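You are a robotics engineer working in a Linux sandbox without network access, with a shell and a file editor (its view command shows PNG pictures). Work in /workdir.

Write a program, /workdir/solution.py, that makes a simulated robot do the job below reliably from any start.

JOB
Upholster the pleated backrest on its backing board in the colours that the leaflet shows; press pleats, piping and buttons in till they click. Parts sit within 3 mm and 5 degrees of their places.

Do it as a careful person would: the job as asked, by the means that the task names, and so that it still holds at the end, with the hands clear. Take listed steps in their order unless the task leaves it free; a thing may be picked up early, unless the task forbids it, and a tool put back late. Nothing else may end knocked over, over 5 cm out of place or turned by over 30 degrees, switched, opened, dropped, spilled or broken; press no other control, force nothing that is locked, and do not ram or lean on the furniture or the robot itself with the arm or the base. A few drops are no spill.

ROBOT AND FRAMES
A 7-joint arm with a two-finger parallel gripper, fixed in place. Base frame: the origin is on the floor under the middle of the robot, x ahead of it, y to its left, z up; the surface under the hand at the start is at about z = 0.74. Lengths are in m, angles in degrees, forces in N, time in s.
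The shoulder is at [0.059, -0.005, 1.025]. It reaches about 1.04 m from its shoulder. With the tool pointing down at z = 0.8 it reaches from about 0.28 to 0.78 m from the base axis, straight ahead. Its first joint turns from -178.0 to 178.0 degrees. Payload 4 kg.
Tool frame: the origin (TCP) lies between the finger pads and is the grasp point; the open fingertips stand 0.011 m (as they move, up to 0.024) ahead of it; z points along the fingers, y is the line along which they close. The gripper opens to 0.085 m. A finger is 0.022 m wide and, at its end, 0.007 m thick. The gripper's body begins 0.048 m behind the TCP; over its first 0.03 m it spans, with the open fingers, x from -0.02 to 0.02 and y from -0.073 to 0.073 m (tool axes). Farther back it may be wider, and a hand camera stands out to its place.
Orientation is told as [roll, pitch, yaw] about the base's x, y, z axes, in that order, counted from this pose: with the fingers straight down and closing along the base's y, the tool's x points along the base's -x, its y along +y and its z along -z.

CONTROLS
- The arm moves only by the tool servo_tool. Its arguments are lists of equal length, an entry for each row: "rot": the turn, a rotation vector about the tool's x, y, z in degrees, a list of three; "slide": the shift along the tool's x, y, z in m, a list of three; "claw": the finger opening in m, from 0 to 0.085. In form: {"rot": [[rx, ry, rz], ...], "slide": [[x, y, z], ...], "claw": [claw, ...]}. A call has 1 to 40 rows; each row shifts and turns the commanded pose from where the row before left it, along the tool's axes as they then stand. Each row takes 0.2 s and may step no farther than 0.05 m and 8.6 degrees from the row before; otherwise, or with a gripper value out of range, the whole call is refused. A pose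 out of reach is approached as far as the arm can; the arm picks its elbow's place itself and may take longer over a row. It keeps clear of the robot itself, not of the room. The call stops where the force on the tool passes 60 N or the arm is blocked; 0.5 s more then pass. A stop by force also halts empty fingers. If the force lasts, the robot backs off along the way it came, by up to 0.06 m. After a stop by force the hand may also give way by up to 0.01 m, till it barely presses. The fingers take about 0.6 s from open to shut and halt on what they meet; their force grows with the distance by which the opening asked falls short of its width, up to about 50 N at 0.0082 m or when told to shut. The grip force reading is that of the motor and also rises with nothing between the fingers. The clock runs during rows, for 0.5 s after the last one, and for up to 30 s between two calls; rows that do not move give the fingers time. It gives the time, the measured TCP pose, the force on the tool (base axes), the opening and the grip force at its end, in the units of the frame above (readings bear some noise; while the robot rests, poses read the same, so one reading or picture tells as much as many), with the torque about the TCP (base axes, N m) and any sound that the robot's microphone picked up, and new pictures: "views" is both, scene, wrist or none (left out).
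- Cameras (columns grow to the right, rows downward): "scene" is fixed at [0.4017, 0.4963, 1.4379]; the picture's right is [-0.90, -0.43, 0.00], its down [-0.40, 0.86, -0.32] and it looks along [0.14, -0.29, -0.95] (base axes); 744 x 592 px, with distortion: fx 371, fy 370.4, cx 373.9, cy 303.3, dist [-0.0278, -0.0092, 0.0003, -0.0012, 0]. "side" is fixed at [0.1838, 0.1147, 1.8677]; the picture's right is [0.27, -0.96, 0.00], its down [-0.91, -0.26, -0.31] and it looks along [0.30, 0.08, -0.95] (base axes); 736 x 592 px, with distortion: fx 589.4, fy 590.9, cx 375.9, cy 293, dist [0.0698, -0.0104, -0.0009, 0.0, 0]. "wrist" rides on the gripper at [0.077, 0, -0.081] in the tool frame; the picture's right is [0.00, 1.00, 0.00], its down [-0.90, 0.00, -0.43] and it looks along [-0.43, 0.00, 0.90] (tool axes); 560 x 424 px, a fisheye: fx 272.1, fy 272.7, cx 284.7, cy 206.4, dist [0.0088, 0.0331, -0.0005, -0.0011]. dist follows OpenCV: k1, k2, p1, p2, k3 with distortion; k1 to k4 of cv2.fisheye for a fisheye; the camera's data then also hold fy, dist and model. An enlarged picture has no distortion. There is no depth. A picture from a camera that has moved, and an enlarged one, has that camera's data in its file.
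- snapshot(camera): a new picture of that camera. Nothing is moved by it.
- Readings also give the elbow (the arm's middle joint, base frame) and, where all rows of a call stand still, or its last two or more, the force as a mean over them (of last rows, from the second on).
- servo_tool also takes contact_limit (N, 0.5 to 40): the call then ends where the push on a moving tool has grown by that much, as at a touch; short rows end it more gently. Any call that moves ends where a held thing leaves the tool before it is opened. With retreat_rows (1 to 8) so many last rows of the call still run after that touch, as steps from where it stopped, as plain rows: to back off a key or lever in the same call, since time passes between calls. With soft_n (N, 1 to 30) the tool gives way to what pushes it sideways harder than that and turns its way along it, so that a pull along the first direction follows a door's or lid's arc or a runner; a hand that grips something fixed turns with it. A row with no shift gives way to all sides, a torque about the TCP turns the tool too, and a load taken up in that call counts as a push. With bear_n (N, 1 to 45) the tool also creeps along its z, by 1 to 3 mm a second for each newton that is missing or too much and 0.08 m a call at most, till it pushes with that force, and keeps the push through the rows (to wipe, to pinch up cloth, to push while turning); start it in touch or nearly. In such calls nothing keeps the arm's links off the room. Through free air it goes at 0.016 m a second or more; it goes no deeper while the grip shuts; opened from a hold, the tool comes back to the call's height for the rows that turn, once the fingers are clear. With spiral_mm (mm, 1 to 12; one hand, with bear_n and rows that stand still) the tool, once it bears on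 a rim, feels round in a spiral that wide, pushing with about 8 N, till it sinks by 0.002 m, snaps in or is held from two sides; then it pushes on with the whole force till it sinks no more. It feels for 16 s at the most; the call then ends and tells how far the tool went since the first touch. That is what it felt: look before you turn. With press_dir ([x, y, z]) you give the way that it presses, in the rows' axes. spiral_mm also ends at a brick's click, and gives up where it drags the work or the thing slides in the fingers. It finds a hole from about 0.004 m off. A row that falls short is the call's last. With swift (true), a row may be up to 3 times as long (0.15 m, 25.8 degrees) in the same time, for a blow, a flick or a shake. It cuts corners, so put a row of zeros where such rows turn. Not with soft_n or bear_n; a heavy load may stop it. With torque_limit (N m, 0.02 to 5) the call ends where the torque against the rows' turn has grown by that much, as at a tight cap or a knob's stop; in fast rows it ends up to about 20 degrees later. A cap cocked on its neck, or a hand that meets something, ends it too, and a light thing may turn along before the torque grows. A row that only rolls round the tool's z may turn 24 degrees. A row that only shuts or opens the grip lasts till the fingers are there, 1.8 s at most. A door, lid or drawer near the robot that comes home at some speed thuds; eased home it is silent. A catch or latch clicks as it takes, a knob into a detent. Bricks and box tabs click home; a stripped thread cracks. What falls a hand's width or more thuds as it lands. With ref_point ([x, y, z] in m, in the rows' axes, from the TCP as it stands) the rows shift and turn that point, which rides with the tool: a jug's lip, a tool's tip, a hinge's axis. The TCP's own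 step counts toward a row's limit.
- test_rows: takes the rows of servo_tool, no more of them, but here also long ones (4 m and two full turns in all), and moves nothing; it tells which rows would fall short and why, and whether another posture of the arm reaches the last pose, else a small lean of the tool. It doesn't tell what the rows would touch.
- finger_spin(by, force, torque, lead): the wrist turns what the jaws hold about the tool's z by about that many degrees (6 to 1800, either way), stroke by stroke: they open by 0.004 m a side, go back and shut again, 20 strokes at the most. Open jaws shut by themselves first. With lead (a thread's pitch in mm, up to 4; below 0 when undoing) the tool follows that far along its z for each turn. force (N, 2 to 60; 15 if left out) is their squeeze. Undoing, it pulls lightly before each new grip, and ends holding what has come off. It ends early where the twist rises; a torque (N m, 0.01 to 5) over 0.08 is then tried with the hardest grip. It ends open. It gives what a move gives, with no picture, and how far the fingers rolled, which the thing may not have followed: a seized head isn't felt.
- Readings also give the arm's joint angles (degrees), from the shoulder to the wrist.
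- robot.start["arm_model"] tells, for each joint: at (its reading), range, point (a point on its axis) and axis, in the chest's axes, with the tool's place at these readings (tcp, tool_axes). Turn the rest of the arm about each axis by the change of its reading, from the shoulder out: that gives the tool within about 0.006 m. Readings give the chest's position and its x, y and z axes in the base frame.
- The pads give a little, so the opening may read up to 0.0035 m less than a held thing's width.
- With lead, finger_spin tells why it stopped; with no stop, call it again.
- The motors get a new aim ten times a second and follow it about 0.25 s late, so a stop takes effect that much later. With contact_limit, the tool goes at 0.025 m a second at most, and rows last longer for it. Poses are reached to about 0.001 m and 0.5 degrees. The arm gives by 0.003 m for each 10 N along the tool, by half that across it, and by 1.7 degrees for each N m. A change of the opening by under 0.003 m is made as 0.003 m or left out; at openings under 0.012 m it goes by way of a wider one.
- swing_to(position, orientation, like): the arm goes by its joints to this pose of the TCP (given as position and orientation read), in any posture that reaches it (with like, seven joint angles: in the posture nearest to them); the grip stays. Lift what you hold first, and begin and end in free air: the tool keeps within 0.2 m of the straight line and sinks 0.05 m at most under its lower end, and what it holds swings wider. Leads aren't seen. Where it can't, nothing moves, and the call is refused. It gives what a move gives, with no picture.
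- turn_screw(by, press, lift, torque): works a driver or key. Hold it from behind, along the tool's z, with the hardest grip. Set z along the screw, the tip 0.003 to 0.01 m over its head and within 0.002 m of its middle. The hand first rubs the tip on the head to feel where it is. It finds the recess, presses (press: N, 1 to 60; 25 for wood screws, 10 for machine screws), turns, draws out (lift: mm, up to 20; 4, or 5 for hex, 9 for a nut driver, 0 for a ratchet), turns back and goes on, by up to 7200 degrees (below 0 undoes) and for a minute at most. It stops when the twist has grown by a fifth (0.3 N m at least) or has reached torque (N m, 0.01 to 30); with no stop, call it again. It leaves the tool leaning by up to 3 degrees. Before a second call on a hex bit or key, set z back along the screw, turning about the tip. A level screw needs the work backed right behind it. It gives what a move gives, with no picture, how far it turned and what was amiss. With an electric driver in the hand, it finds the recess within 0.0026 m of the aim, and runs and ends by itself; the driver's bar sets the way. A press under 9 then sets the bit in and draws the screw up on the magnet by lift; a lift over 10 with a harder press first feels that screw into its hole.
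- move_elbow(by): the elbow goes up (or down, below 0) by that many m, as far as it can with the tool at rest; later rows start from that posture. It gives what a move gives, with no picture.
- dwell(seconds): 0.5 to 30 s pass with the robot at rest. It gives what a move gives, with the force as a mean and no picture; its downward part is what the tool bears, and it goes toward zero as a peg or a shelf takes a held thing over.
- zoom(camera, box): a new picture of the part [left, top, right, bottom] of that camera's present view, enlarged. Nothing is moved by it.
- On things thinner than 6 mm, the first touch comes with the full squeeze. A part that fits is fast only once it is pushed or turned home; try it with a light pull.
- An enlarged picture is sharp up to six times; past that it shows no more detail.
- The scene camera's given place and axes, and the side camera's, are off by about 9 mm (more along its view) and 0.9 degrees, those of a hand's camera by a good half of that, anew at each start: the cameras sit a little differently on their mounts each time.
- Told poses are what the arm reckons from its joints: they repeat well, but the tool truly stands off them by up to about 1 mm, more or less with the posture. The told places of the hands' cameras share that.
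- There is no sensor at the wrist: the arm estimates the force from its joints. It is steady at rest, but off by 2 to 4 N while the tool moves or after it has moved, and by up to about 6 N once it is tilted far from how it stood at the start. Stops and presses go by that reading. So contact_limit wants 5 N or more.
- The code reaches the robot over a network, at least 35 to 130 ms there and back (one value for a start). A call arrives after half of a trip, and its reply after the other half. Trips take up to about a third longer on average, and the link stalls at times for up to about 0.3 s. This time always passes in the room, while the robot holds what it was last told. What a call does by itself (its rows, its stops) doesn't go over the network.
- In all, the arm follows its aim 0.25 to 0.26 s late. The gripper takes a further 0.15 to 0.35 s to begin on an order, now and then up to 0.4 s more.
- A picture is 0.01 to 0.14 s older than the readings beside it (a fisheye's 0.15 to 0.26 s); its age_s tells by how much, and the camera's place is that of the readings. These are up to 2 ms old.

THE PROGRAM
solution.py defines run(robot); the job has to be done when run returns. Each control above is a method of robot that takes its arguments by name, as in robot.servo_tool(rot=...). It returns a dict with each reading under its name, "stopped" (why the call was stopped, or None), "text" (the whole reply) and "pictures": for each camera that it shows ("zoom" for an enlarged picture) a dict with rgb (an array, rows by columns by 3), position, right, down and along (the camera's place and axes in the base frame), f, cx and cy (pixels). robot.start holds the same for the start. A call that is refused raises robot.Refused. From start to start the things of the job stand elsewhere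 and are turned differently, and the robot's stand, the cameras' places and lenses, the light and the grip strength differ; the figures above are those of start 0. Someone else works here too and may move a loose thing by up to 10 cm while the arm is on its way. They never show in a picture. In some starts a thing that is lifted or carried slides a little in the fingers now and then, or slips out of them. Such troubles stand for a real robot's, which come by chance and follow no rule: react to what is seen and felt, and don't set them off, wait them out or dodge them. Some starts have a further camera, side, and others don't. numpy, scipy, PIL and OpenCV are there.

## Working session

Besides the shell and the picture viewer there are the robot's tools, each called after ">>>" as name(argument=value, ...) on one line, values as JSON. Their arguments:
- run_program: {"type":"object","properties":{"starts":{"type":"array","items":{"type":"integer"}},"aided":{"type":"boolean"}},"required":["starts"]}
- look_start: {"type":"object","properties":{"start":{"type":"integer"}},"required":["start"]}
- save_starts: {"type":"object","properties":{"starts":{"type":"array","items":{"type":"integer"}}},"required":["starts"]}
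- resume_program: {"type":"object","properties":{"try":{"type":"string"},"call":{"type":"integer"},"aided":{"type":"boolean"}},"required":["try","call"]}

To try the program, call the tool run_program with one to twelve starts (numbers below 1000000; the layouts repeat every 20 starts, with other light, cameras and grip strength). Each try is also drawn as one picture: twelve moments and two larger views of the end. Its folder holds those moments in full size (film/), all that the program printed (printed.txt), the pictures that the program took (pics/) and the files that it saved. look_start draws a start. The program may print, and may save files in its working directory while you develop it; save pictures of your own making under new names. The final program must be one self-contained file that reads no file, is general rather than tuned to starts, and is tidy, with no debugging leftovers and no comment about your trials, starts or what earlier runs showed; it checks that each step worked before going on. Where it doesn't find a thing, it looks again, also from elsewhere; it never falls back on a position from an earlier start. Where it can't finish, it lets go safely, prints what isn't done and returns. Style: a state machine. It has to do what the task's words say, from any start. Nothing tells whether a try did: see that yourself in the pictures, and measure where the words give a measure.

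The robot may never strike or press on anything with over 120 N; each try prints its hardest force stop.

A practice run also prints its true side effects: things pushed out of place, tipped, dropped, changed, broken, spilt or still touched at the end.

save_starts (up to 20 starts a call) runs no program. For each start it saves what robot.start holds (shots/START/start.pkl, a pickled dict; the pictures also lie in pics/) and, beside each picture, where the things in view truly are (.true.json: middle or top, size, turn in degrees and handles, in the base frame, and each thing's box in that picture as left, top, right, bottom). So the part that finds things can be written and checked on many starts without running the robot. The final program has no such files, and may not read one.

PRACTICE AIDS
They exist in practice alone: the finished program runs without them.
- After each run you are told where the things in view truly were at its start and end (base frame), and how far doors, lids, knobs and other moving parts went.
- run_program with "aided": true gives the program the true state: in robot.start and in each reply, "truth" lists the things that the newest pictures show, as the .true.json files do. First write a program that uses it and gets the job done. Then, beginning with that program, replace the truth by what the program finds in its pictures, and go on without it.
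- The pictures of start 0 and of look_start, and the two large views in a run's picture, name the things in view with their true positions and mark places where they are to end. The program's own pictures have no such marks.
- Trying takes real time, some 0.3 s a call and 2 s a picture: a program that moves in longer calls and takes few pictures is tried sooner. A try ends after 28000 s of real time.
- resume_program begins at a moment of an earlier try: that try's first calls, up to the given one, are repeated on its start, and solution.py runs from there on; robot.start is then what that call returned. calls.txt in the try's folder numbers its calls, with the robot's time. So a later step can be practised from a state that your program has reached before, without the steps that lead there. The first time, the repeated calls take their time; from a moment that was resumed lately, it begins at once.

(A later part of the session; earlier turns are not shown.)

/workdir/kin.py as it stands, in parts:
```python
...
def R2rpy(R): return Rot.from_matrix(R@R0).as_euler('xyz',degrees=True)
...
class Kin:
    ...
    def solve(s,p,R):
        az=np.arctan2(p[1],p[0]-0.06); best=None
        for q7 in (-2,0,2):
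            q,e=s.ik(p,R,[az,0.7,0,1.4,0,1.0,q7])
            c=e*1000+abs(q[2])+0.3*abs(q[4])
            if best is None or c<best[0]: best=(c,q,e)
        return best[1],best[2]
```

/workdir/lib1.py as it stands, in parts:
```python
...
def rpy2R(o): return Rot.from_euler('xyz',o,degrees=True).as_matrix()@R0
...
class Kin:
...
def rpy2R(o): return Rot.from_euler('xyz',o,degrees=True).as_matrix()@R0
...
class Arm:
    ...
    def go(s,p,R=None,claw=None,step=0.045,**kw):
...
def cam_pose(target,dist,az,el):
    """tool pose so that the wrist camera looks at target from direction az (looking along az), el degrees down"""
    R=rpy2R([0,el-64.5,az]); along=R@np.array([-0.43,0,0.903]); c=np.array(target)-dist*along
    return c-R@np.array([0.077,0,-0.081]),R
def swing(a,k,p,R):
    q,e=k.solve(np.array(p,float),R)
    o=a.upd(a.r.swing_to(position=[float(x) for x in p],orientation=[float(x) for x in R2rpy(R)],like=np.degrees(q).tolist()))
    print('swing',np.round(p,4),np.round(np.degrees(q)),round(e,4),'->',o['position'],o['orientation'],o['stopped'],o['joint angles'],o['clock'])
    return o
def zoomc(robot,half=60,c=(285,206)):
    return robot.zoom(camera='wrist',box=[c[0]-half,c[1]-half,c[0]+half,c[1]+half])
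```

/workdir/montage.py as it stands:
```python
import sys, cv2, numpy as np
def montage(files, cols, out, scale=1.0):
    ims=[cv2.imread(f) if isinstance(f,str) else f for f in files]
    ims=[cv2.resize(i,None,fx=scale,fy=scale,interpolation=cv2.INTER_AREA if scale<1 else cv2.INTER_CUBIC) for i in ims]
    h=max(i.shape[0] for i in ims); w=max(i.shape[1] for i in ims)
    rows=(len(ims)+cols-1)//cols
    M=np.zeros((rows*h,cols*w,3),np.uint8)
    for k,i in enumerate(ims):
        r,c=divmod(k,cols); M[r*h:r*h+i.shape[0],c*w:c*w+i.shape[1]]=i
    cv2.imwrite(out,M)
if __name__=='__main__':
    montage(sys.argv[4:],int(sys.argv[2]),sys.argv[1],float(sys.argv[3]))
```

>>> run_program(starts=[7])

```text
start 7: the program ran to its end; ended at 59 s after 18 calls; force stops 0; side effects: none; picture: runs/004_start7/film.png
truly, at the start (base frame, m): vinyl bolster middle [0.468, -0.253, 0.76], turned -88.0 degrees; vinyl bolster middle [0.492, -0.348, 0.76], turned -91.0 degrees; vinyl pleat middle [0.322, 0.083, 0.758], turned -15.0 degrees; vinyl pleat middle [0.587, 0.287, 0.758], turned -85.0 degrees; vinyl pleat middle [0.362, 0.394, 0.758], turned -95.0 degrees; vinyl pleat middle [0.57, 0.216, 0.758], turned -90.0 degrees; vinyl pleat middle [0.403, 0.319, 0.758], turned -88.0 degrees; tufting button middle [0.294, 0.31, 0.747], turned 164.0 degrees; tufting button middle [0.666, 0.424, 0.748], turned -33.0 degrees; tufting button middle [0.528, 0.151, 0.754], turned 61.0 degrees; tufting button middle [0.519, 0.451, 0.747], turned 178.0 degrees; tufting button middle [0.362, 0.219, 0.747], turned 146.0 degrees; tufting button middle [0.543, 0.334, 0.748], turned -15.0 degrees; piping strip middle [0.346, -0.535, 0.746], turned -116.0 degrees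; piping strip middle [0.566, -0.406, 0.762], turned -90.0 degrees; piping strip middle [0.394, -0.45, 0.762], turned -90.0 degrees
truly, at the end (base frame, m): vinyl bolster middle [0.468, -0.253, 0.76], turned -88.0 degrees; vinyl bolster middle [0.492, -0.348, 0.76], turned -91.0 degrees; vinyl pleat middle [0.322, 0.083, 0.758], turned -15.0 degrees; vinyl pleat middle [0.587, 0.287, 0.758], turned -85.0 degrees; vinyl pleat middle [0.362, 0.394, 0.758], turned -95.0 degrees; vinyl pleat middle [0.57, 0.216, 0.758], turned -90.0 degrees; vinyl pleat middle [0.403, 0.319, 0.758], turned -88.0 degrees; tufting button middle [0.294, 0.31, 0.747], turned 164.0 degrees; tufting button middle [0.666, 0.424, 0.748], turned -33.0 degrees; tufting button middle [0.528, 0.151, 0.754], turned 61.0 degrees; tufting button middle [0.519, 0.451, 0.747], turned 178.0 degrees; tufting button middle [0.362, 0.219, 0.747], turned 146.0 degrees; tufting button middle [0.543, 0.334, 0.748], turned -15.0 degrees; piping strip middle [0.346, -0.535, 0.746], turned -116.0 degrees; piping strip middle [0.566, -0.406, 0.762], turned -90.0 degrees; piping strip middle [0.394, -0.45, 0.762], turned -90.0 degrees
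swing [ 0.3352 -0.5572  0.8624] [-71.  65.  -0.  33. -14.  96. 135.] 0.0 -> [0.3353, -0.5567, 0.8624] [-0.2, 20.4, -116.4] None [-71.5, 65.3, -2.4, 33.5, -12.3, 95.6, 134.2] 14.9
swing [ 0.2199 -0.4735  0.8397] [-87.  34.   0. 113. -58.  31. -69.] 0.0 -> [0.2194, -0.4735, 0.8397] [-0.2, -29.6, -26.0] None [-87.2, 34.1, -0.3, 113.2, -58.0, 30.2, -68.4] 27.1
swing [ 0.2292 -0.45    0.873 ] [-88.  34.   0. 103. -40.  50. -63.] 0.0 -> [0.2288, -0.4501, 0.873] [-0.1, -29.5, 0.0] None [-87.2, 34.1, 1.3, 103.1, -41.2, 49.8, -62.6] 30.2
swing [ 0.48   -0.3529  0.8763] [-31.  36.   0.  94.  25.  43. 104.] 0.0 -> [0.4802, -0.3527, 0.8764] [0.0, -19.4, -90.1] None [-31.3, 35.7, -0.7, 93.4, 25.1, 43.5, 103.4] 40.6
swing [ 0.5    -0.0083  0.8409] [ 12.  35.  -0. 103.  26.  49.  59.] 0.0 -> [0.4998, -0.0084, 0.8406] [0.0, -19.2, -90.2] None [11.0, 35.1, -1.2, 103.5, 26.3, 48.7, 59.1] 45.0
swing [0.347  0.1968 0.8629] [  33.   19.    0.  124.   -3.   33. -154.] 0.0 -> [0.3468, 0.1972, 0.8634] [0.2, -4.5, 56.0] None [34.4, 18.9, 2.3, 124.1, -4.9, 33.1, -152.2] 57.6
```

```bash
cd /workdir; P=runs/004_start7/pics; python3 montage.py v/m2.png 3 1.1 $P/*zoom.png; cat $P/*zoom.json
```

```text
{"position": [0.356, -0.5191, 0.964], "right": [0.8962, -0.4437, -0.0035], "down": [-0.4416, -0.8928, 0.089], "along": [-0.0427, -0.0782, -0.996], "f": 739.3, "cx": 279.0, "cy": 281.0, "age_s": 0.191}{"position": [0.1241, -0.4274, 0.8711], "right": [0.4393, 0.8984, -0.004], "down": [0.5155, -0.2483, 0.8202], "along": [0.7358, -0.3623, -0.5721], "f": 1877.3, "cx": 277.6, "cy": 282.8, "age_s": 0.21}{"position": [0.1224, -0.4513, 0.9043], "right": [0.0023, 1.0, -0.0012], "down": [0.5735, -0.0003, 0.8192], "along": [0.8192, -0.0027, -0.5735], "f": 1662.7, "cx": 277.9, "cy": 282.5, "age_s": 0.214}{"position":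 [0.4813, -0.2544, 0.926], "right": [1.0, -0.0034, -0.0003], "down": [-0.0023, -0.7081, 0.7062], "along": [-0.0026, -0.7062, -0.7081], "f": 556.2, "cx": 278.9, "cy": 280.8, "age_s": 0.199}{"position": [0.5008, 0.0893, 0.8909], "right": [1.0, -0.0035, 0.0001], "down": [-0.0025, -0.711, 0.7031], "along": [-0.0024, -0.7031, -0.711], "f": 1041.9, "cx": 278.6, "cy": 281.5, "age_s": 0.195}{"position": [0.3015, 0.1268, 0.9369], "right": [-0.8291, 0.559, 0.0025], "down": [0.4855, 0.7179, 0.499], "along": [0.2772, 0.4149, -0.8667], "f": 1492.2, "cx": 278.1, "cy": 281.8, "age_s": 0.183}
```

View /workdir/v/m2.png

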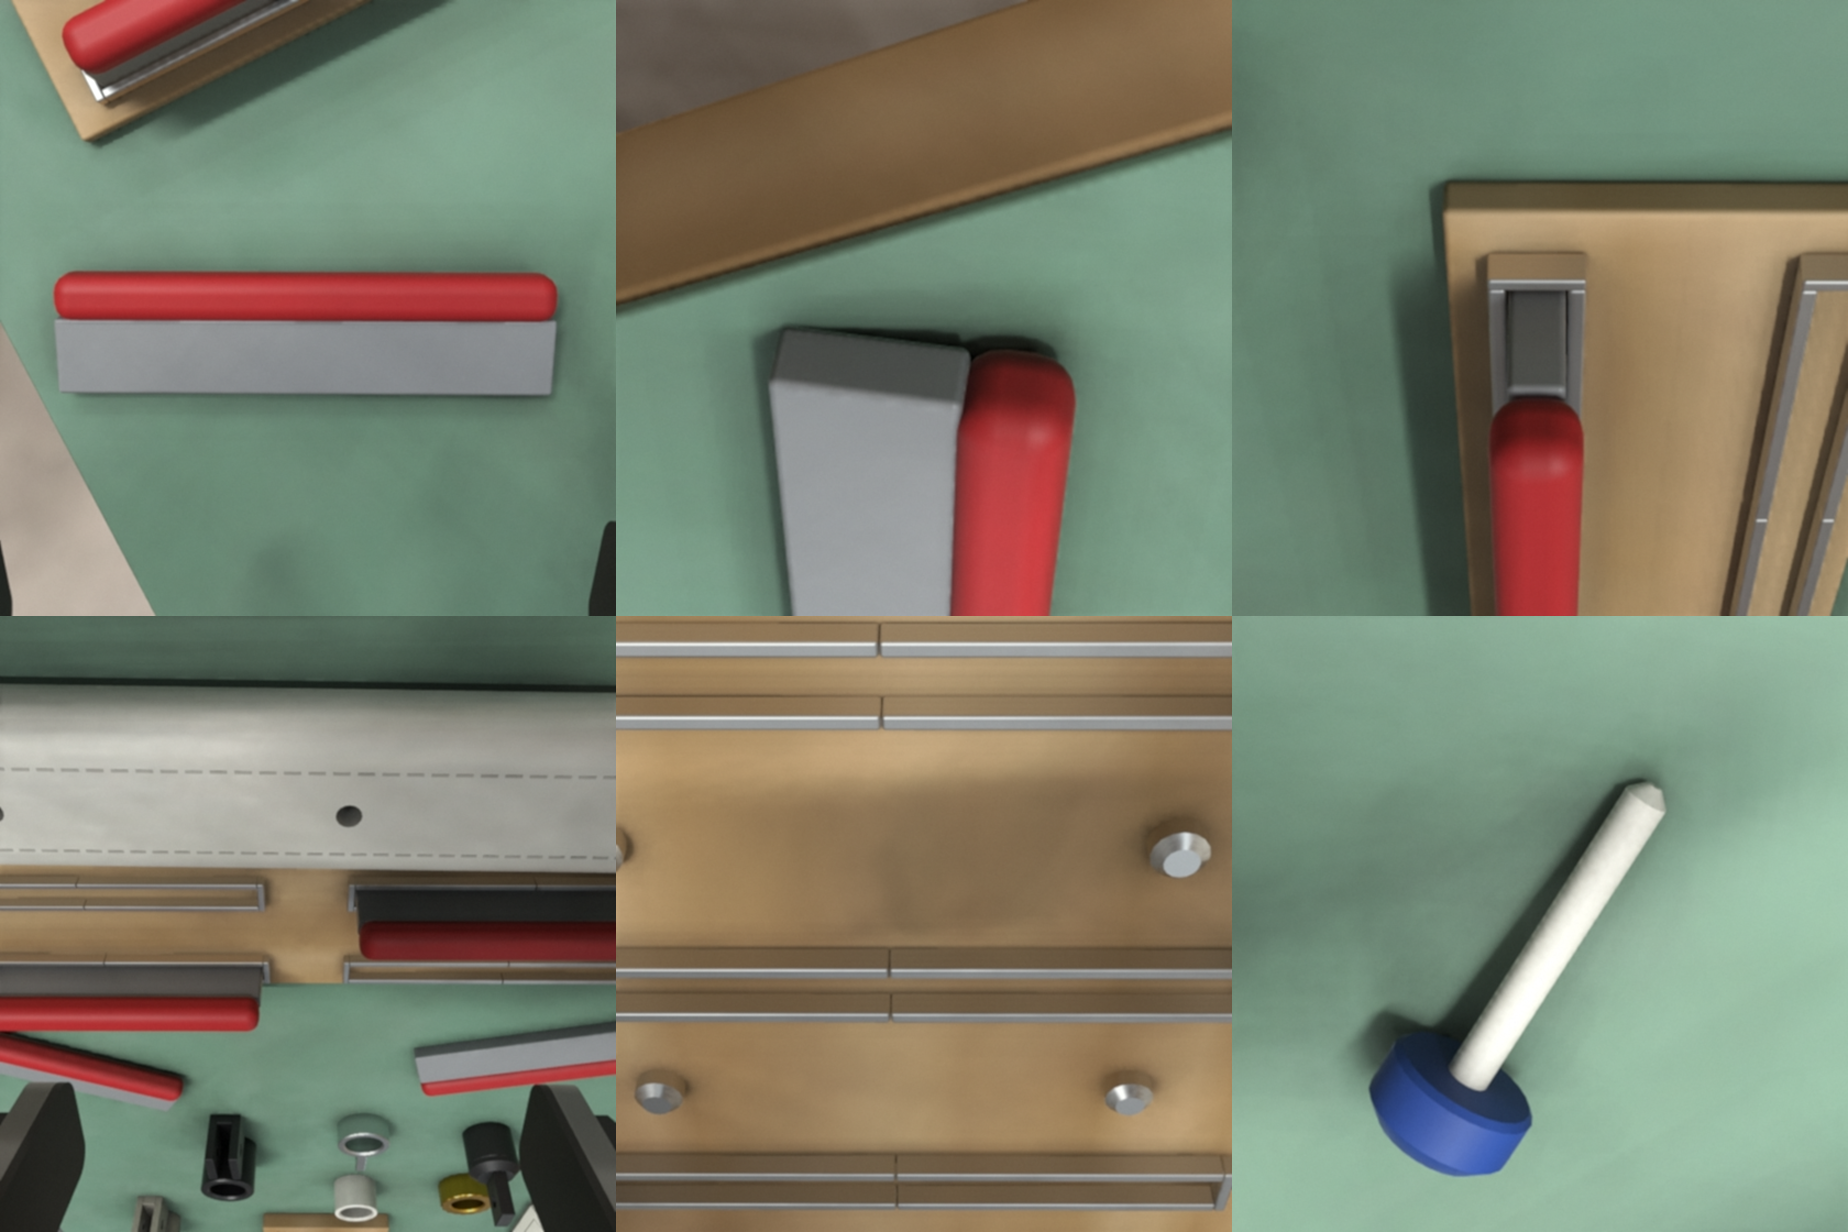

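```bash
cd /workdir; cat lib1.py > solution.py; cat >> solution.py <<'E'
def run(robot):
    a=Arm(robot); k=Kin(robot.start)
    def look(t,d,az,el,half=60):
        p,R=cam_pose(t,d,az,el)
        swing(a,k,p,R); robot.dwell(seconds=0.5); robot.snapshot(camera='wrist'); zoomc(robot,half,(285,175))
    c=np.array([0.50,-0.03,0.752])
    for az,el in [(-90,80),(-180,80),(90,80),(90,55),(-180,60),(-90,55)]:
        d=np.array([np.cos(np.radians(az)),np.sin(np.radians(az)),0])
        look(c+0.04*d,0.3,az,el,150)
    # feel heights
    R=rpy2R([0,0,-90])
    for xy in [(0.30,-0.12),(0.40,-0.08),(0.57,0.216),(0.468,-0.27)]:
        swing(a,k,[xy[0],xy[1],0.85],R)
        a.go([xy[0],xy[1],0.825],R,claw=0.0); robot.dwell(seconds=1)
        o=a.go([xy[0],xy[1],0.75],R,claw=0.0,contact_limit=6); print(o['text'])
        o=robot.dwell(seconds=0.6); print(o['position'],o['wrist_force'])
        a.go([xy[0],xy[1],0.85],R)
    robot.zoom(camera='side',box=[200,100,500,400])
    robot.snapshot(camera='scene')
E
```

```text
(no output)
```

>>> run_program(starts=[7])

```text
start 7: the program ran to its end; ended at 86 s after 50 calls; force stops 0; side effects: none; picture: runs/005_start7/film.png
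truly, at the start (base frame, m): vinyl bolster middle [0.468, -0.253, 0.76], turned -88.0 degrees; vinyl bolster middle [0.492, -0.348, 0.76], turned -91.0 degrees; vinyl pleat middle [0.322, 0.083, 0.758], turned -15.0 degrees; vinyl pleat middle [0.587, 0.287, 0.758], turned -85.0 degrees; vinyl pleat middle [0.362, 0.394, 0.758], turned -95.0 degrees; vinyl pleat middle [0.57, 0.216, 0.758], turned -90.0 degrees; vinyl pleat middle [0.403, 0.319, 0.758], turned -88.0 degrees; tufting button middle [0.294, 0.31, 0.747], turned 164.0 degrees; tufting button middle [0.666, 0.424, 0.748], turned -33.0 degrees; tufting button middle [0.528, 0.151, 0.754], turned 61.0 degrees; tufting button middle [0.519, 0.451, 0.747], turned 178.0 degrees; tufting button middle [0.362, 0.219, 0.747], turned 146.0 degrees; tufting button middle [0.543, 0.334, 0.748], turned -15.0 degrees; piping strip middle [0.346, -0.535, 0.746], turned -116.0 degrees; piping strip middle [0.566, -0.406, 0.762], turned -90.0 degrees; piping strip middle [0.394, -0.45, 0.762], turned -90.0 degrees
truly, at the end (base frame, m): vinyl bolster middle [0.468, -0.253, 0.76], turned -88.0 degrees; vinyl bolster middle [0.492, -0.348, 0.76], turned -91.0 degrees; vinyl pleat middle [0.322, 0.083, 0.758], turned -15.0 degrees; vinyl pleat middle [0.587, 0.287, 0.758], turned -85.0 degrees; vinyl pleat middle [0.362, 0.394, 0.758], turned -95.0 degrees; vinyl pleat middle [0.57, 0.216, 0.758], turned -90.0 degrees; vinyl pleat middle [0.403, 0.319, 0.758], turned -88.0 degrees; tufting button middle [0.294, 0.31, 0.747], turned 164.0 degrees; tufting button middle [0.666, 0.424, 0.748], turned -33.0 degrees; tufting button middle [0.528, 0.151, 0.754], turned 61.0 degrees; tufting button middle [0.519, 0.451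, 0.747], turned 178.0 degrees; tufting button middle [0.362, 0.219, 0.747], turned 146.0 degrees; tufting button middle [0.543, 0.334, 0.748], turned -15.0 degrees; piping strip middle [0.346, -0.535, 0.746], turned -116.0 degrees; piping strip middle [0.566, -0.406, 0.762], turned -90.0 degrees; piping strip middle [0.394, -0.45, 0.762], turned -90.0 degrees
.1] 70.1
go [0.57  0.216 0.75 ] [  0.   0. -90.] -> [0.5698, 0.2155, 0.7995] [-0.2, 0.0, -90.1] stopped in row 1: the force on the tool changed by as much as was asked; the commanded pose now lies on the row's line, as far along as the tool got [0.1, -0.7, -0.2] [22.5, 47.7, -0.4, 81.6, 0.3, 50.9, 67.0] 73.7
clock: 73.7
position: [0.5698, 0.2155, 0.7995]
orientation: [-0.2, 0.0, -90.1]
wrist_force: [0.1, -0.7, -0.2]
ft_torque: [0.26, -0.08, -0.02]
finger_gap: 0.0
gripper_force: 39.7
joint angles: [22.5, 47.7, -0.4, 81.6, 0.3, 50.9, 67.0]
elbow: [0.35, 0.1139, 1.3082]
joints allow a turn about the tool's z of: [290.0, -150.0]
chest position: [0.0, 0.0, 1.0247]
chest axes: [[1.0, 0.0, 0.0], [0.0, 1.0, 0.0], [0.0, 0.0, 1.0]]
stopped in row 1: the force on the tool changed by as much as was asked; the commanded pose now lies on the row's line, as far along as the tool got
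[0.5698, 0.2155, 0.7995] [0.2, -0.8, -0.2]
go [0.57  0.216 0.85 ] [  0.   0. -90.] -> [0.5695, 0.2164, 0.8506] [0.6, -0.1, -89.6] None [-0.9, -0.4, 0.0] [22.7, 43.1, -0.7, 80.0, 0.9, 56.4, 66.7] 75.8
swing [ 0.468 -0.27   0.85 ] [-34.  36.  -0.  94.   0.  50. 124.] 0.0 -> [0.468, -0.2701, 0.85] [0.3, -0.1, -90.0] None [-33.8, 36.3, -0.2, 94.3, 0.0, 49.2, 123.7] 79.5
go [ 0.468 -0.27   0.825] [  0.   0. -90.] -> [0.4677, -0.2699, 0.8253] [-0.5, 0.1, -90.0] None [0.1, -1.5, 0.1] [-33.6, 38.9, -0.1, 94.8, 0.4, 46.7, 123.2] 80.3
go [ 0.468 -0.27   0.75 ] [  0.   0. -90.] -> [0.4674, -0.2695, 0.8038] [-0.5, 0.1, -90.0] stopped in row 1: the force on the tool changed by as much as was asked; the commanded pose now lies on the row's line, as far along as the tool got [-0.3, -0.2, 0.6] [-33.7, 41.0, -0.3, 95.9, 0.6, 43.6, 123.0] 83.7
clock: 83.7
position: [0.4674, -0.2695, 0.8038]
orientation: [-0.5, 0.1, -90.0]
wrist_force: [-0.3, -0.2, 0.6]
ft_torque: [0.17, -0.03, 0.01]
finger_gap: 0.0
gripper_force: 40.2
joint angles: [-33.7, 41.0, -0.3, 95.9, 0.6, 43.6, 123.0]
elbow: [0.286, -0.1581, 1.343]
joints allow a turn about the tool's z of: [350.0, -100.0]
chest position: [0.0, 0.0, 1.0247]
chest axes: [[1.0, 0.0, 0.0], [0.0, 1.0, 0.0], [0.0, 0.0, 1.0]]
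stopped in row 1: the force on the tool changed by as much as was asked; the commanded pose now lies on the row's line, as far along as the tool got
[0.4681, -0.2703, 0.8038] [-0.9, -0.1, 0.2]
go [ 0.468 -0.27   0.85 ] [  0.   0. -90.] -> [0.4687, -0.2705, 0.8506] [0.3, -0.1, -90.0] None [-0.3, -1.1, 0.2] [-34.3, 36.3, -1.0, 94.1, 0.7, 49.3, 123.1] 85.8
```

```bash
cd /workdir; P=$(ls -d runs/* | tail -1); cat $P/printed.txt | head -70 | cut -c1-250;  python3 montage.py v/m2.png 3 1.0 $(ls $P/pics/*zoom.png | head -6)
```

```text
swing [ 0.5    -0.0706  0.9489] [-19.  27.  -0.  92. -16.  67. 116.] 0.0 -> [0.4998, -0.0708, 0.9488] [0.1, 15.6, -90.1] None [-21.3, 27.1, -2.7, 92.1, -14.9, 66.6, 115.4] 13.9
swing [ 0.4594 -0.03    0.9489] [ -6.  10.  -0. 118.  -3.  37.   7.] 0.0 -> [0.4594, -0.0298, 0.9485] [-0.2, 15.6, -179.9] None [-5.6, 9.5, 0.3, 118.4, -3.0, 36.6, 8.2] 21.4
swing [0.5    0.0106 0.9489] [  12.   25.    0.   95.   17.   64. -110.] 0.0 -> [0.4995, 0.0102, 0.9486] [0.0, 15.4, 90.0] None [13.2, 25.0, 2.1, 95.4, 15.9, 63.6, -108.8] 29.3
swing [ 0.5    -0.0726  0.9307] [-16.  27.  -0.  95. -10.  61. -69.] 0.0 -> [0.4995, -0.0729, 0.9307] [-0.2, -9.3, 90.2] None [-16.5, 26.6, -1.0, 95.2, -9.8, 60.9, -69.3] 33.5
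swing [ 0.5267 -0.03    0.9372] [-4. 30. -0. 87.  0. 68.  4.] 0.0 -> [0.5274, -0.0299, 0.9375] [-0.1, -4.7, 180.0] None [-4.5, 30.4, -1.2, 86.4, 0.8, 67.9, 3.1] 39.1
swing [0.5    0.0126 0.9307] [ 8. 25.  0. 97. 11. 59. 76.] 0.0 -> [0.4999, 0.0126, 0.9306] [0.0, -9.3, -90.0] None [6.4, 25.3, -2.2, 97.3, 11.8, 59.3, 75.3] 44.8
swing [ 0.3  -0.12  0.85] [-28.  15.  -2. 135.   1.  30. 116.] 0.0 -> [0.3001, -0.1202, 0.8502] [-0.1, -0.2, -89.9] None [-29.8, 15.3, -3.8, 134.4, 2.4, 30.4, 114.2] 48.9
go [ 0.3   -0.12   0.825] [  0.   0. -90.] -> [0.2993, -0.1196, 0.8246] [0.0, 0.2, -90.2] None [0.6, 0.0, -0.2] [-30.0, 19.6, -3.7, 136.5, 2.6, 24.0, 113.9] 50.3
go [ 0.3  -0.12  0.75] [  0.   0. -90.] -> [0.3005, -0.1201, 0.7638] [0.0, 0.2, -90.2] stopped in row 2: the force on the tool changed by as much as was asked; the commanded pose now lies on the row's line, as far along as the tool got [-1.1, -0.2, 1
clock: 55.3
position: [0.3005, -0.1201, 0.7638]
orientation: [0.0, 0.2, -90.2]
wrist_force: [-1.1, -0.2, 1.4]
ft_torque: [0.08, -0.19, 0.07]
finger_gap: 0.0
gripper_force: 40.5
joint angles: [-28.3, 31.5, -1.8, 139.4, 4.6, 9.2, 112.0]
elbow: [0.2509, -0.109, 1.3839]
joints allow a turn about the tool's z of: [360.0, -140.0]
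chest position: [0.0, 0.0, 1.0247]
chest axes: [[1.0, 0.0, 0.0], [0.0, 1.0, 0.0], [0.0, 0.0, 1.0]]
stopped in row 2: the force on the tool changed by as much as was asked; the commanded pose now lies on the row's line, as far along as the tool got
[0.3005, -0.1201, 0.7638] [-1.2, -0.2, 1.1]
go [ 0.3  -0.12  0.85] [  0.   0. -90.] -> [0.2996, -0.1195, 0.8506] [0.4, -0.3, -89.8] None [0.4, -1.5, 0.5] [-31.6, 15.0, -5.8, 134.9, 3.2, 29.8, 113.4] 57.4
swing [ 0.4  -0.08  0.85] [-13.  23.   0. 121.  -0.  36. 103.] 0.0 -> [0.4002, -0.0795, 0.8499] [-0.2, 0.0, -90.1] None [-13.7, 22.9, -0.4, 120.6, 0.3, 36.7, 102.9] 59.0
go [ 0.4   -0.08   0.825] [  0.   0. -90.] -> [0.3997, -0.0804, 0.8254] [-0.1, 0.1, -90.1] None [0.1, -0.7, 0.3] [-14.0, 26.1, -0.6, 122.3, 0.4, 31.8, 103.0] 59.8
go [ 0.4  -0.08  0.75] [  0.   0. -90.] -> [0.4004, -0.0803, 0.7758] [0.3, 0.0, -89.7] stopped in row 2: the force on the tool changed by as much as was asked; the commanded pose now lies on the row's line, as far along as the tool got [0.5, -0.9, 1.
clock: 64.3
position: [0.4004, -0.0803, 0.7758]
orientation: [0.3, 0.0, -89.7]
wrist_force: [0.5, -0.9, 1.8]
ft_torque: [0.3, 0.06, 0.07]
finger_gap: 0.0
gripper_force: 40.1
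joint angles: [-14.2, 33.3, -0.9, 124.8, 1.2, 21.7, 102.6]
elbow: [0.282, -0.0619, 1.3767]
joints allow a turn about the tool's z of: [350.0, -140.0]
chest position: [0.0, 0.0, 1.0247]
chest axes: [[1.0, 0.0, 0.0], [0.0, 1.0, 0.0], [0.0, 0.0, 1.0]]
stopped in row 2: the force on the tool changed by as much as was asked; the commanded pose now lies on the row's line, as far along as the tool got
[0.4003, -0.0803, 0.7758] [0.5, -1.0, 0.8]
go [ 0.4  -0.08  0.85] [  0.   0. -90.] -> [0.3999, -0.0799, 0.8499] [-0.1, 0.0, -90.1] None [-0.4, -0.9, 0.0] [-15.0, 22.9, -2.0, 120.7, 1.2, 36.5, 102.1] 66.6
swing [0.57  0.216 0.85 ] [23. 44.  0. 79. -0. 57. 67.] 0.0 -> [0.5703, 0.2164, 0.8502] [-0.2, 0.0, -90.1] None [22.8, 43.7, 0.0, 79.0, -0.1, 57.5, 67.1] 69.3
go [0.57  0.216 0.825] [  0.   0. -90.] -> [0.5702, 0.2156, 0.8255] [-0.1, 0.1, -90.1] None [-0.4, 0.3, -0.1] [22.6, 45.5, -0.2, 80.5, 0.0, 54.1, 67.1] 70.1
go [0.57  0.216 0.75 ] [  0.   0. -90.] -> [0.5698, 0.2155, 0.7995] [-0.2, 0.0, -90.1] stopped in row 1: the force on the tool changed by as much as was asked; the commanded pose now lies on the row's line, as far along as the tool got [0.1, -0.7, -0
clock: 73.7
position: [0.5698, 0.2155, 0.7995]
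orientation: [-0.2, 0.0, -90.1]
wrist_force: [0.1, -0.7, -0.2]
ft_torque: [0.26, -0.08, -0.02]
finger_gap: 0.0
gripper_force: 39.7
joint angles: [22.5, 47.7, -0.4, 81.6, 0.3, 50.9, 67.0]
elbow: [0.35, 0.1139, 1.3082]
joints allow a turn about the tool's z of: [290.0, -150.0]
chest position: [0.0, 0.0, 1.0247]
chest axes: [[1.0, 0.0, 0.0], [0.0, 1.0, 0.0], [0.0, 0.0, 1.0]]
stopped in row 1: the force on the tool changed by as much as was asked; the commanded pose now lies on the row's line, as far along as the tool got
[0.5698, 0.2155, 0.7995] [0.2, -0.8, -0.2]
go [0.57  0.216 0.85 ] [  0.   0. -90.] -> [0.5695, 0.2164, 0.8506] [0.6, -0.1, -89.6] None [-0.9, -0.4, 0.0] [22.7, 43.1, -0.7, 80.0, 0.9, 56.4, 66.7] 75.8
swing [ 0.468 -0.27   0.85 ] [-34.  36.  -0.  94.   0.  50. 124.] 0.0 -> [0.468, -0.2701, 0.85] [0.3, -0.1, -90.0] None [-33.8, 36.3, -0.2, 94.3, 0.0, 49.2, 123.7] 79.5
go [ 0.468 -0.27   0.825] [  0.   0. -90.] -> [0.4677, -0.2699, 0.8253] [-0.5, 0.1, -90.0] None [0.1, -1.5, 0.1] [-33.6, 38.9, -0.1, 94.8, 0.4, 46.7, 123.2] 80.3
go [ 0.468 -0.27   0.75 ] [  0.   0. -90.] -> [0.4674, -0.2695, 0.8038] [-0.5, 0.1, -90.0] stopped in row 1: the force on the tool changed by as much as was asked; the commanded pose now lies on the row's line, as far along as the tool got [-0.3, -0.
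clock: 83.7
position: [0.4674, -0.2695, 0.8038]
orientation: [-0.5, 0.1, -90.0]
wrist_force: [-0.3, -0.2, 0.6]
ft_torque: [0.17, -0.03, 0.01]
finger_gap: 0.0
gripper_force: 40.2
```

View /workdir/v/m2.png

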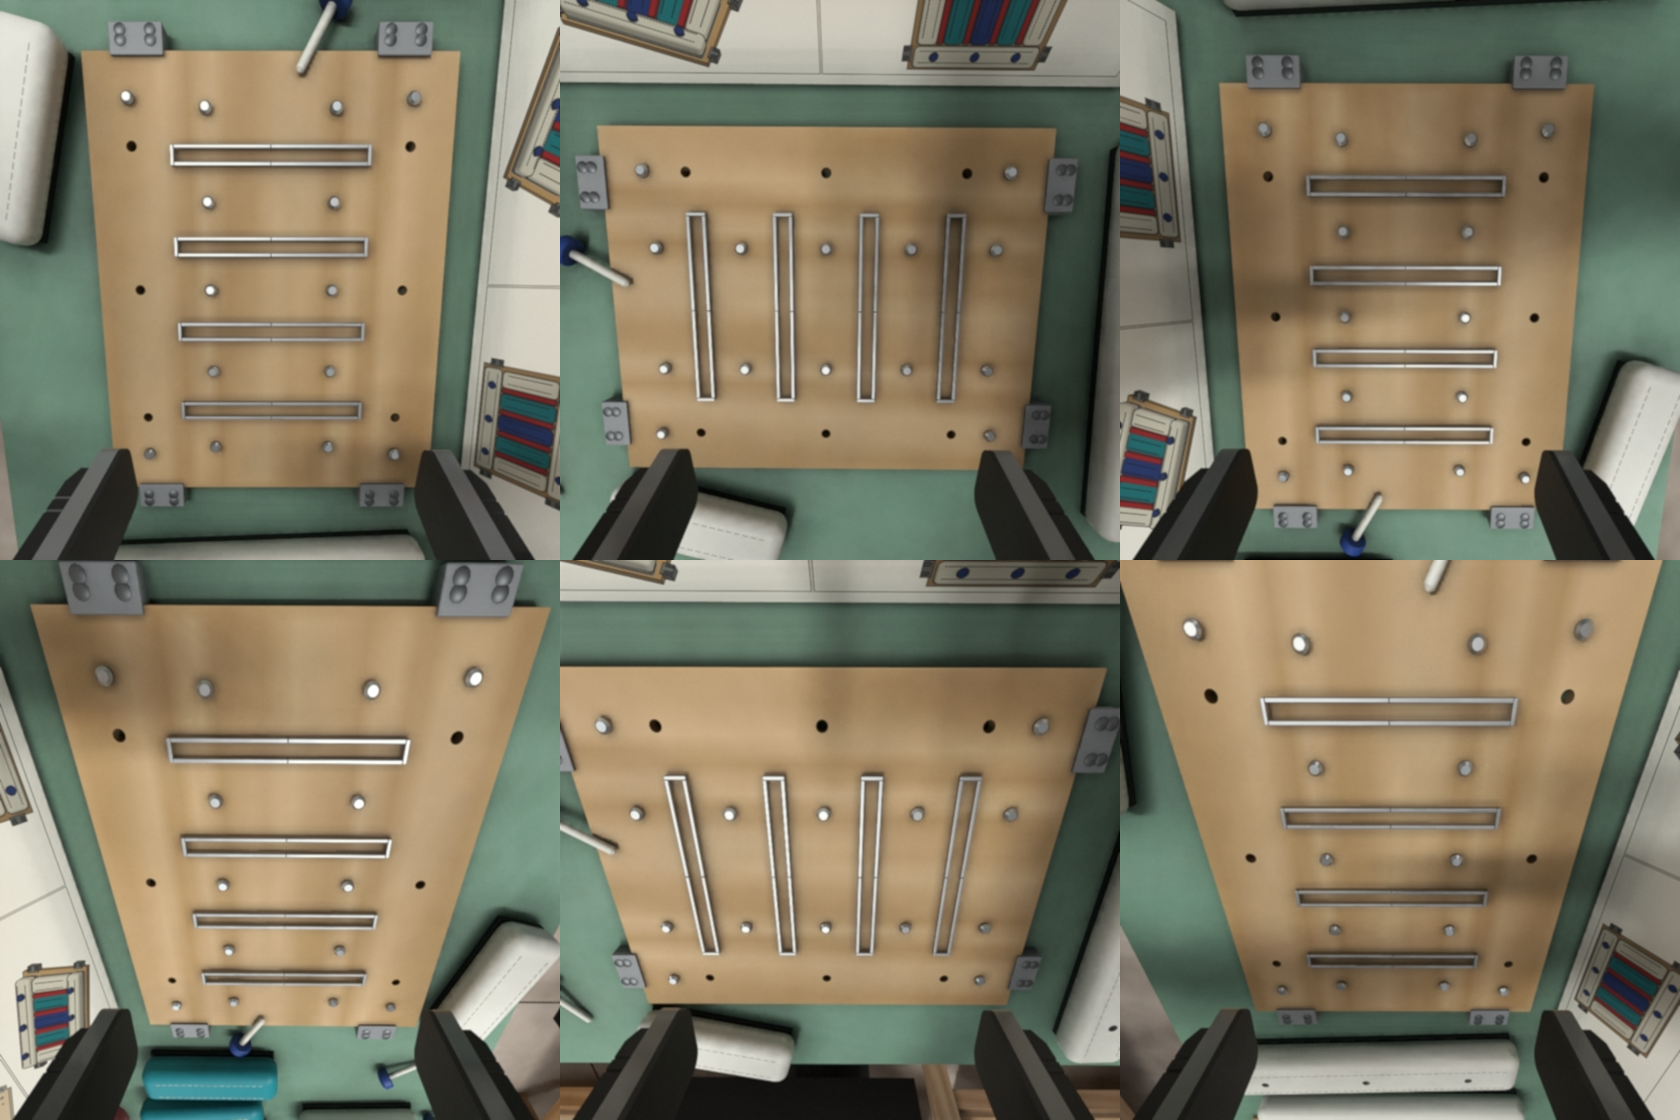

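```bash
cd /workdir
cat > ba0.py <<'E'
import json,glob,cv2,numpy as np
from scipy.optimize import least_squares
from scipy.spatial.transform import Rotation as Rot
np.set_printoptions(precision=4,suppress=True,linewidth=150)
fs=sorted(glob.glob('runs/005_start7/pics/*zoom.png'))[:6]
ws=sorted(glob.glob('runs/005_start7/pics/*wrist.json'))[1:7]
V=[]
for f,w in zip(fs,ws):
    c=json.load(open(f[:-3]+'json')); im=cv2.imread(f); wc=json.load(open(w))
    c['R']=np.array([c['right'],c['down'],c['along']]).T; c['W']=np.array([wc['right'],wc['down'],wc['along']]).T; c['im']=im; V.append(c)
def cam(c,h):
    dR=c['W']@Rot.from_rotvec(h[3:6]).as_matrix()@c['W'].T
    return np.array(c['position'])+c['W']@h[:3],dR@c['R']
def proj(c,h,P):
    p,R=cam(c,h); d=(P-p)@R; return d[:,:2]/d[:,2:]*c['f']*(1+(h[6] if len(h)>6 else 0))+[c['cx'],c['cy']]
def back(c,h,uv,z):
    p,R=cam(c,h); d=np.c_[(uv-[c['cx'],c['cy']])/c['f'],np.ones(len(uv))]@R.T; return p+d*((z-p[2])/d[:,2:])
obs=[]
for k,c in enumerate(V):
    g=c['im'][:,:,2].astype(np.float32); bg=cv2.medianBlur(c['im'][:,:,2],31).astype(np.float32)
    m=((g<0.6*bg)).astype(np.uint8); n,l,st,ce=cv2.connectedComponentsWithStats(m)
    for i in range(1,n):
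        if 15<st[i,4]<200:
            P=back(c,np.zeros(6),ce[i:i+1],0.752)[0]
            for j,(a,b) in enumerate([(a,b) for a in(-.1,.1) for b in(-.105,0,.105)]):
                if np.hypot(P[0]-0.5-a,P[1]+0.022-b)<0.016: obs.append((k,j,ce[i])); 
print(len(obs))
def res(x):
    h=x[:6]; H=np.c_[x[6:18].reshape(6,2),np.full(6,0.752)]
    return np.concatenate([proj(V[k],h,H[j:j+1])[0]-uv for k,j,uv in obs])
x0=np.r_[np.zeros(6),np.array([(0.5+a,b-0.02) for a in(-.1,.1) for b in(-.105,0,.105)]).ravel()]
r=least_squares(res,x0,loss='soft_l1',x_scale=0.01); h=r.x[:6]; H=r.x[6:].reshape(6,2)
print(h[:3]*1000,np.degrees(h[3:]),np.sqrt(np.mean(r.fun**2))); print(H,H-H.mean(0))
for k in range(6): print(k,np.mean([r.fun[2*i:2*i+2] for i,o in enumerate(obs) if o[0]==k],0))
# orthophoto at 0.25 mm
c0=H.mean(0); xs=np.arange(-.19,.19,.00025); ys=np.arange(-.19,.19,.00025)
for k,z in [(1,0.757)]:
    X,Y=np.meshgrid(xs,ys); P=np.c_[c0[0]-Y.ravel(),c0[1]-X.ravel(),np.full(X.size,z)]
    uv=proj(V[k],h,P).reshape(*X.shape,2).astype(np.float32); o=cv2.remap(V[k]['im'],uv[...,0],uv[...,1],cv2.INTER_CUBIC)
    cv2.imwrite('v/o.png',o)
def tri(pts):
    A=np.zeros((3,3));b=np.zeros(3)
    for k,uv in pts:
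        p,R=cam(V[k],h); d=R@np.r_[(np.array(uv)-[V[k]['cx'],V[k]['cy']])/V[k]['f'],1]; d/=np.linalg.norm(d); M=np.eye(3)-np.outer(d,d); A+=M;b+=M@p
    return np.linalg.solve(A,b)-np.r_[c0,0]
for k,uv in [(1,(37.5,125.5)),(1,(496,128.5)),(0,(81.5,50.5)),(0,(460,51))]: print('corner',back(V[k],h,np.array([uv],float),0.752)[0]-np.r_[c0,0])
print('stud',tri([(0,(208,202)),(1,(185,369.5)),(2,(343,397.5)),(3,(348,326)),(5,(196,208))]))
print('stud2',tri([(0,(126,97)),(1,(102,434)),(2,(405,477.5)),(5,(71,69))]))
print('chan',tri([(0,(170,144.5)),(1,(137,401.5)),(2,(373,443)),(5,(141,138))]))
print('chan',tri([(0,(171,166)),(1,(154,401.5)),(2,(374,425.5)),(5,(145,163))]))
E
python3 ba0.py
```

```text
36
[ 1.5133 -5.6855 -9.3456] [-0.2373 -0.1492  0.0185] 0.33225911246050704
[[ 0.3944 -0.1231]
 [ 0.395  -0.0205]
 [ 0.3954  0.0822]
 [ 0.5958 -0.1242]
 [ 0.5962 -0.0215]
 [ 0.5967  0.0812]] [[-0.1012 -0.1022]
 [-0.1006  0.0005]
 [-0.1002  0.1032]
 [ 0.1002 -0.1032]
 [ 0.1006 -0.0005]
 [ 0.1011  0.1022]]
0 [-0.1043 -0.2489]
1 [-0.0451 -0.6478]
2 [-0.0201 -0.0838]
3 [0.2289 0.1482]
4 [-0.1269  0.3235]
5 [0.0697 0.3795]
corner [0.1314 0.163  0.752 ]
corner [ 0.1298 -0.1651  0.752 ]
corner [-0.1302  0.1646  0.752 ]
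corner [0.1325 0.1632 0.752 ]
stud [-0.0571  0.0646  0.6998]
stud2 [-0.101   0.1341  0.754 ]
chan [-0.0717  0.1026  0.7559]
chan [-0.0727  0.0893  0.7529]
```

```bash
cd /workdir; cat >> ba0.py <<'E'
yaw=np.arctan2(-(H[2,0]+H[5,0]-H[0,0]-H[3,0]),(H[2,1]+H[5,1]-H[0,1]-H[3,1])); print('yaw',np.degrees(yaw))
Rz=Rot.from_euler('z',yaw).as_matrix()
def ortho(k,z,xs,ys):
    X,Y=np.meshgrid(xs,ys); P=np.c_[X.ravel(),Y.ravel(),np.full(X.size,z)]@Rz.T+np.r_[c0,0]
    uv=proj(V[k],h,P).reshape(*X.shape,2).astype(np.float32); return cv2.remap(V[k]['im'],uv[...,0],uv[...,1],cv2.INTER_CUBIC)
from scipy.signal import find_peaks
for z in (0.756,0.757,0.758):
  for k in (0,2,3,5):
    ys=np.arange(-.12,.12,.0001); o=ortho(k,z,np.arange(-.03,.03,.001),ys).astype(float).mean(1); s=o[:,0]/o[:,2]
    pk,_=find_peaks(s,prominence=0.12); print(z,k,np.round(ys[pk]*1000,1))
for k in (1,4):
    xs=np.arange(-.09,.09,.0001); o=ortho(k,0.757,xs,np.arange(.029,.034,.001)).astype(float).mean(0); s=o[:,0]/o[:,2]
    pk,_=find_peaks(s,prominence=0.12); print(k,np.round(xs[pk]*1000,1))
for z in (0.756,0.758,0.760):
  xs=np.arange(-.15,.15,.00025); ys=np.arange(-.18,.18,.00025)
  for k in (0,2):
    o=ortho(k,z,xs,ys).astype(float); m=(o[...,0]/(o[...,2]+1)>0.9).astype(np.uint8); n,l,st,ce=cv2.connectedComponentsWithStats(m)
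    print(z,k,[(round(ce[i,0]/4-150,1),round(ce[i,1]/4-180,1)) for i in range(1,n) if 150<st[i,4]<1200 and st[i,2]<45 and st[i,3]<45 and abs(ce[i,0]/4-150)<120 and abs(ce[i,1]/4-180)<150])
E
python3 ba0.py | tail -22 | sed 's/np.float64//g'
```

```text
chan [-0.0727  0.0893  0.7529]
yaw -0.27105722791030973
0.756 0 [-101.5  -89.9  -38.   -26.4   25.8   37.3   89.5  101.1]
0.756 2 [-101.1  -89.5  -37.5  -25.8   26.    37.7   89.7  101.2]
0.756 3 [-101.2  -89.7  -37.4  -25.7   26.3   37.8   90.   101.5]
0.756 5 [-101.3  -90.3  -37.6  -26.    26.    37.7   89.8  101.5]
0.757 0 [-101.2  -89.6  -37.9  -26.3   25.8   37.2   89.2  100.8]
0.757 2 [-100.9  -89.3  -37.5  -25.9   25.8   37.5   89.4  100.8]
0.757 3 [-101.4  -89.9  -37.9  -26.3   25.7   37.    89.   100.5]
0.757 5 [-100.3  -89.4  -36.9  -25.3   26.5   38.1   90.   101.6]
0.758 0 [-100.7  -89.3  -37.8  -26.2   25.7   37.1   89.   100.4]
0.758 2 [-100.7  -89.1  -37.5  -25.8   25.6   37.3   89.   100.3]
0.758 3 [-101.6  -90.2  -38.4  -26.8   24.9   36.3   88.1   99.4]
0.758 5 [-99.4 -88.3 -36.2 -24.7  26.9  38.5  90.2 101.8]
1 [-70.8  70. ]
4 [-69.9  70.8]
0.756 0 [((100.3), (-133.1)), ((-99.7), (-132.7)), ((46.2), (-126.9)), ((-45.6), (-126.5)), ((46.2), (-63.6)), ((-45.8), (-63.6)), ((-45.9), (-0.3)), ((46.2), (-0.3)), ((-45.9), (63.2)), ((46.3), (63.2)), ((-45.9), (126.9)), ((46.3), (126.8)), ((100.4), (132.7)), ((-100.4), (133.2))]
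0.756 2 [((-100.3), (-132.8)), ((100.4), (-133.0)), ((46.3), (-126.9)), ((-45.9), (-126.7)), ((-46.1), (-63.4)), ((46.1), (-63.4)), ((-46.0), (0.0)), ((46.1), (-0.1)), ((46.1), (63.4)), ((-45.9), (63.4)), ((-45.9), (126.7)), ((46.1), (126.9)), ((100.0), (132.8)), ((-100.3), (133.0))]
0.758 0 [((99.7), (-132.2)), ((-99.0), (-131.8)), ((45.9), (-126.0)), ((-45.2), (-125.6)), ((46.0), (-63.1)), ((-45.5), (-63.1)), ((-45.5), (-0.3)), ((46.0), (-0.2)), ((-45.6), (62.9)), ((46.0), (62.8)), ((46.1), (126.0)), ((-45.6), (126.1)), ((99.8), (131.9)), ((-99.7), (132.4))]
0.758 2 [((99.7), (-132.3)), ((-99.5), (-132.1)), ((-45.6), (-126.0)), ((46.0), (-126.2)), ((-45.8), (-63.2)), ((45.8), (-63.2)), ((-45.6), (-0.2)), ((45.8), (-0.3)), ((-45.6), (62.8)), ((45.8), (62.8)), ((-45.6), (125.7)), ((45.8), (125.9)), ((99.4), (131.7)), ((-99.6), (131.9))]
0.76 0 [((99.0), (-131.3)), ((-98.3), (-130.8)), ((45.7), (-125.1)), ((-44.9), (-124.7)), ((45.7), (-62.6)), ((-45.1), (-62.7)), ((-45.2), (-0.2)), ((45.7), (-0.2)), ((-45.2), (62.5)), ((45.7), (62.5)), ((-45.2), (125.3)), ((45.8), (125.2)), ((99.1), (131.0)), ((-99.0), (131.5))]
0.76 2 [((-98.8), (-131.4)), ((99.1), (-131.6)), ((-45.2), (-125.3)), ((45.7), (-125.6)), ((-45.4), (-63.0)), ((45.5), (-63.0)), ((-45.3), (-0.4)), ((45.5), (-0.5)), ((-45.3), (62.2)), ((45.5), (62.2)), ((-45.2), (124.7)), ((45.5), (124.8)), ((-98.9), (130.8)), ((98.7), (130.6))]
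```

```bash
cd /workdir
cat > lib2.py <<'E'
import numpy as np, cv2, pickle
def tipz(g): return 0.0105+np.sqrt(.0575**2-(.037-(.0854-g)/2)**2)-.044
def brief(o):
    t=[l for l in o['text'].split('\n') if not l.startswith(('clock','position','orient','wrist_f','ft_t','finger_g','gripper_f','joint','elbow','chest'))]
    return f"{o['position']} {o['orientation']} F{o['wrist_force']} T{o['ft_torque']} gap {o['finger_gap']} {o['gripper_force']} t{o['clock']} {' | '.join(t)[:200]}"
class Arm:
    def __init__(s,robot):
        s.r=robot; s.k=Kin(robot.start); s.claw=0.085; s.upd(robot.start); s.quiet=True
    def upd(s,o):
        s.last=o; s.p=np.array(o['position']); s.R=rpy2R(o['orientation']); s.q=np.radians(o['joint angles']); return o
    def go(s,p,R=None,claw=None,step=0.045,tag=None,n=1,**kw):
        R=s.R if R is None else R
        claw=s.claw if claw is None else claw; s.claw=claw
        p=np.array(p,float); rv=Rot.from_matrix(s.R.T@R).as_rotvec()
        n=int(max(n,np.ceil(np.linalg.norm(p-s.p)/step),np.ceil(np.degrees(np.linalg.norm(rv))/8.0)))
        rot=[];sl=[];Rc=s.R.copy()
        for i in range(n):
            sl.append((Rc.T@(p-s.p)/n).tolist()); rot.append(np.degrees(rv/n).tolist()); Rc=Rc@Rot.from_rotvec(rv/n).as_matrix()
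        o=s.upd(s.r.servo_tool(rot=rot,slide=sl,claw=[claw]*n,**kw))
        if tag or o['stopped'] or 'sound' in o['text']: print(tag,brief(o))
        return o
    def still(s,claw=None,n=1,tag=None,**kw):
        claw=s.claw if claw is None else claw; s.claw=claw
        o=s.upd(s.r.servo_tool(rot=[[0,0,0]]*n,slide=[[0,0,0]]*n,claw=[claw]*n,**kw))
        if tag or o['stopped'] or 'sound' in o['text']: print(tag,brief(o))
        return o
    def swing(s,p,R,tag=None):
        q,e=s.k.solve(np.array(p,float),R)
        o=s.upd(s.r.swing_to(position=[float(x) for x in p],orientation=[float(x) for x in R2rpy(R)],like=np.degrees(q).tolist()))
        if tag or o['stopped']: print(tag,brief(o),o['joint angles'])
        return o
    def zoom(s,half=150,c=(285,206)):
        return s.r.zoom(camera='wrist',box=[c[0]-half,c[1]-half,c[0]+half,c[1]+half])
    def ext(s,cam,P,half=40):
        c=s.r.start['pictures'].get(cam) or s.r.snapshot(camera=cam)['pictures'][cam]; d=np.array(P)-c['position']; x=d@c['right']/(d@c['along'])*c['f']+c['cx']; y=d@c['down']/(d@c['along'])*c['f']+c['cy']
        return s.r.zoom(camera=cam,box=[int(max(0,x-half)),int(max(0,y-half)),int(x+half),int(y+half)])
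def cam_pose(target,dist,az,el):
    R=rpy2R([0,el-64.5,az]); along=R@np.array([-0.43,0,0.903]); c=np.array(target)-dist*along
    return c-R@np.array([0.077,0,-0.081]),R
E
cat kin.py lib2.py > solution.py; cat >> solution.py <<'E'
def run(robot):
    a=Arm(robot)
    B=np.array([0.4956,-0.0210])
    def pleat(xy,yaw,v,off,show=False):
        R=rpy2R([0,0,yaw]); z=0.755+tipz(0.046)
        a.swing([*xy,0.86],R); a.go([*xy,z],R,claw=0.06); a.still(0.0,tag='grip')
        a.go([*xy,0.86],R)
        if show:
            a.zoom(170)
            a.swing([0.45,0.1,1.0],rpy2R([0,0,180]))
            a.swing([0.5,0.2,1.05],rpy2R([90,0,0])@Rot.from_euler('z',0,degrees=True).as_matrix()); a.ext('scene',a.p,70); a.ext('side',a.p+[0,-0.1,0],130); 
            a.swing([0.45,0.1,1.0],rpy2R([0,0,180]))
        R=rpy2R([0,0,179.73]); t=B+[0.0047*v,v]+off
        a.swing([*t,0.84],R); a.go([*t,z+0.012+0.012],R,tag='above'); 
        if show: a.zoom(170)
        a.go([*t,z+0.008],R,contact_limit=6,tag='touch')
        for f in (10,25,40): a.still(n=5,bear_n=f,tag=f'bear{f}')
        a.still(0.054,tag='open'); a.go([*t,0.86],R)
    pleat((0.362,0.394),175,0,[0,0],True)
    pleat((0.587,0.287),185,0.063,[0.002,0.0])
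    pleat((0.57,0.216),180,-0.063,[0,0.002])
    pleat((0.403,0.319),182,-0.126,[0.003,-0.002])
    a.zoom(170)
E
```

```text
(no output)
```

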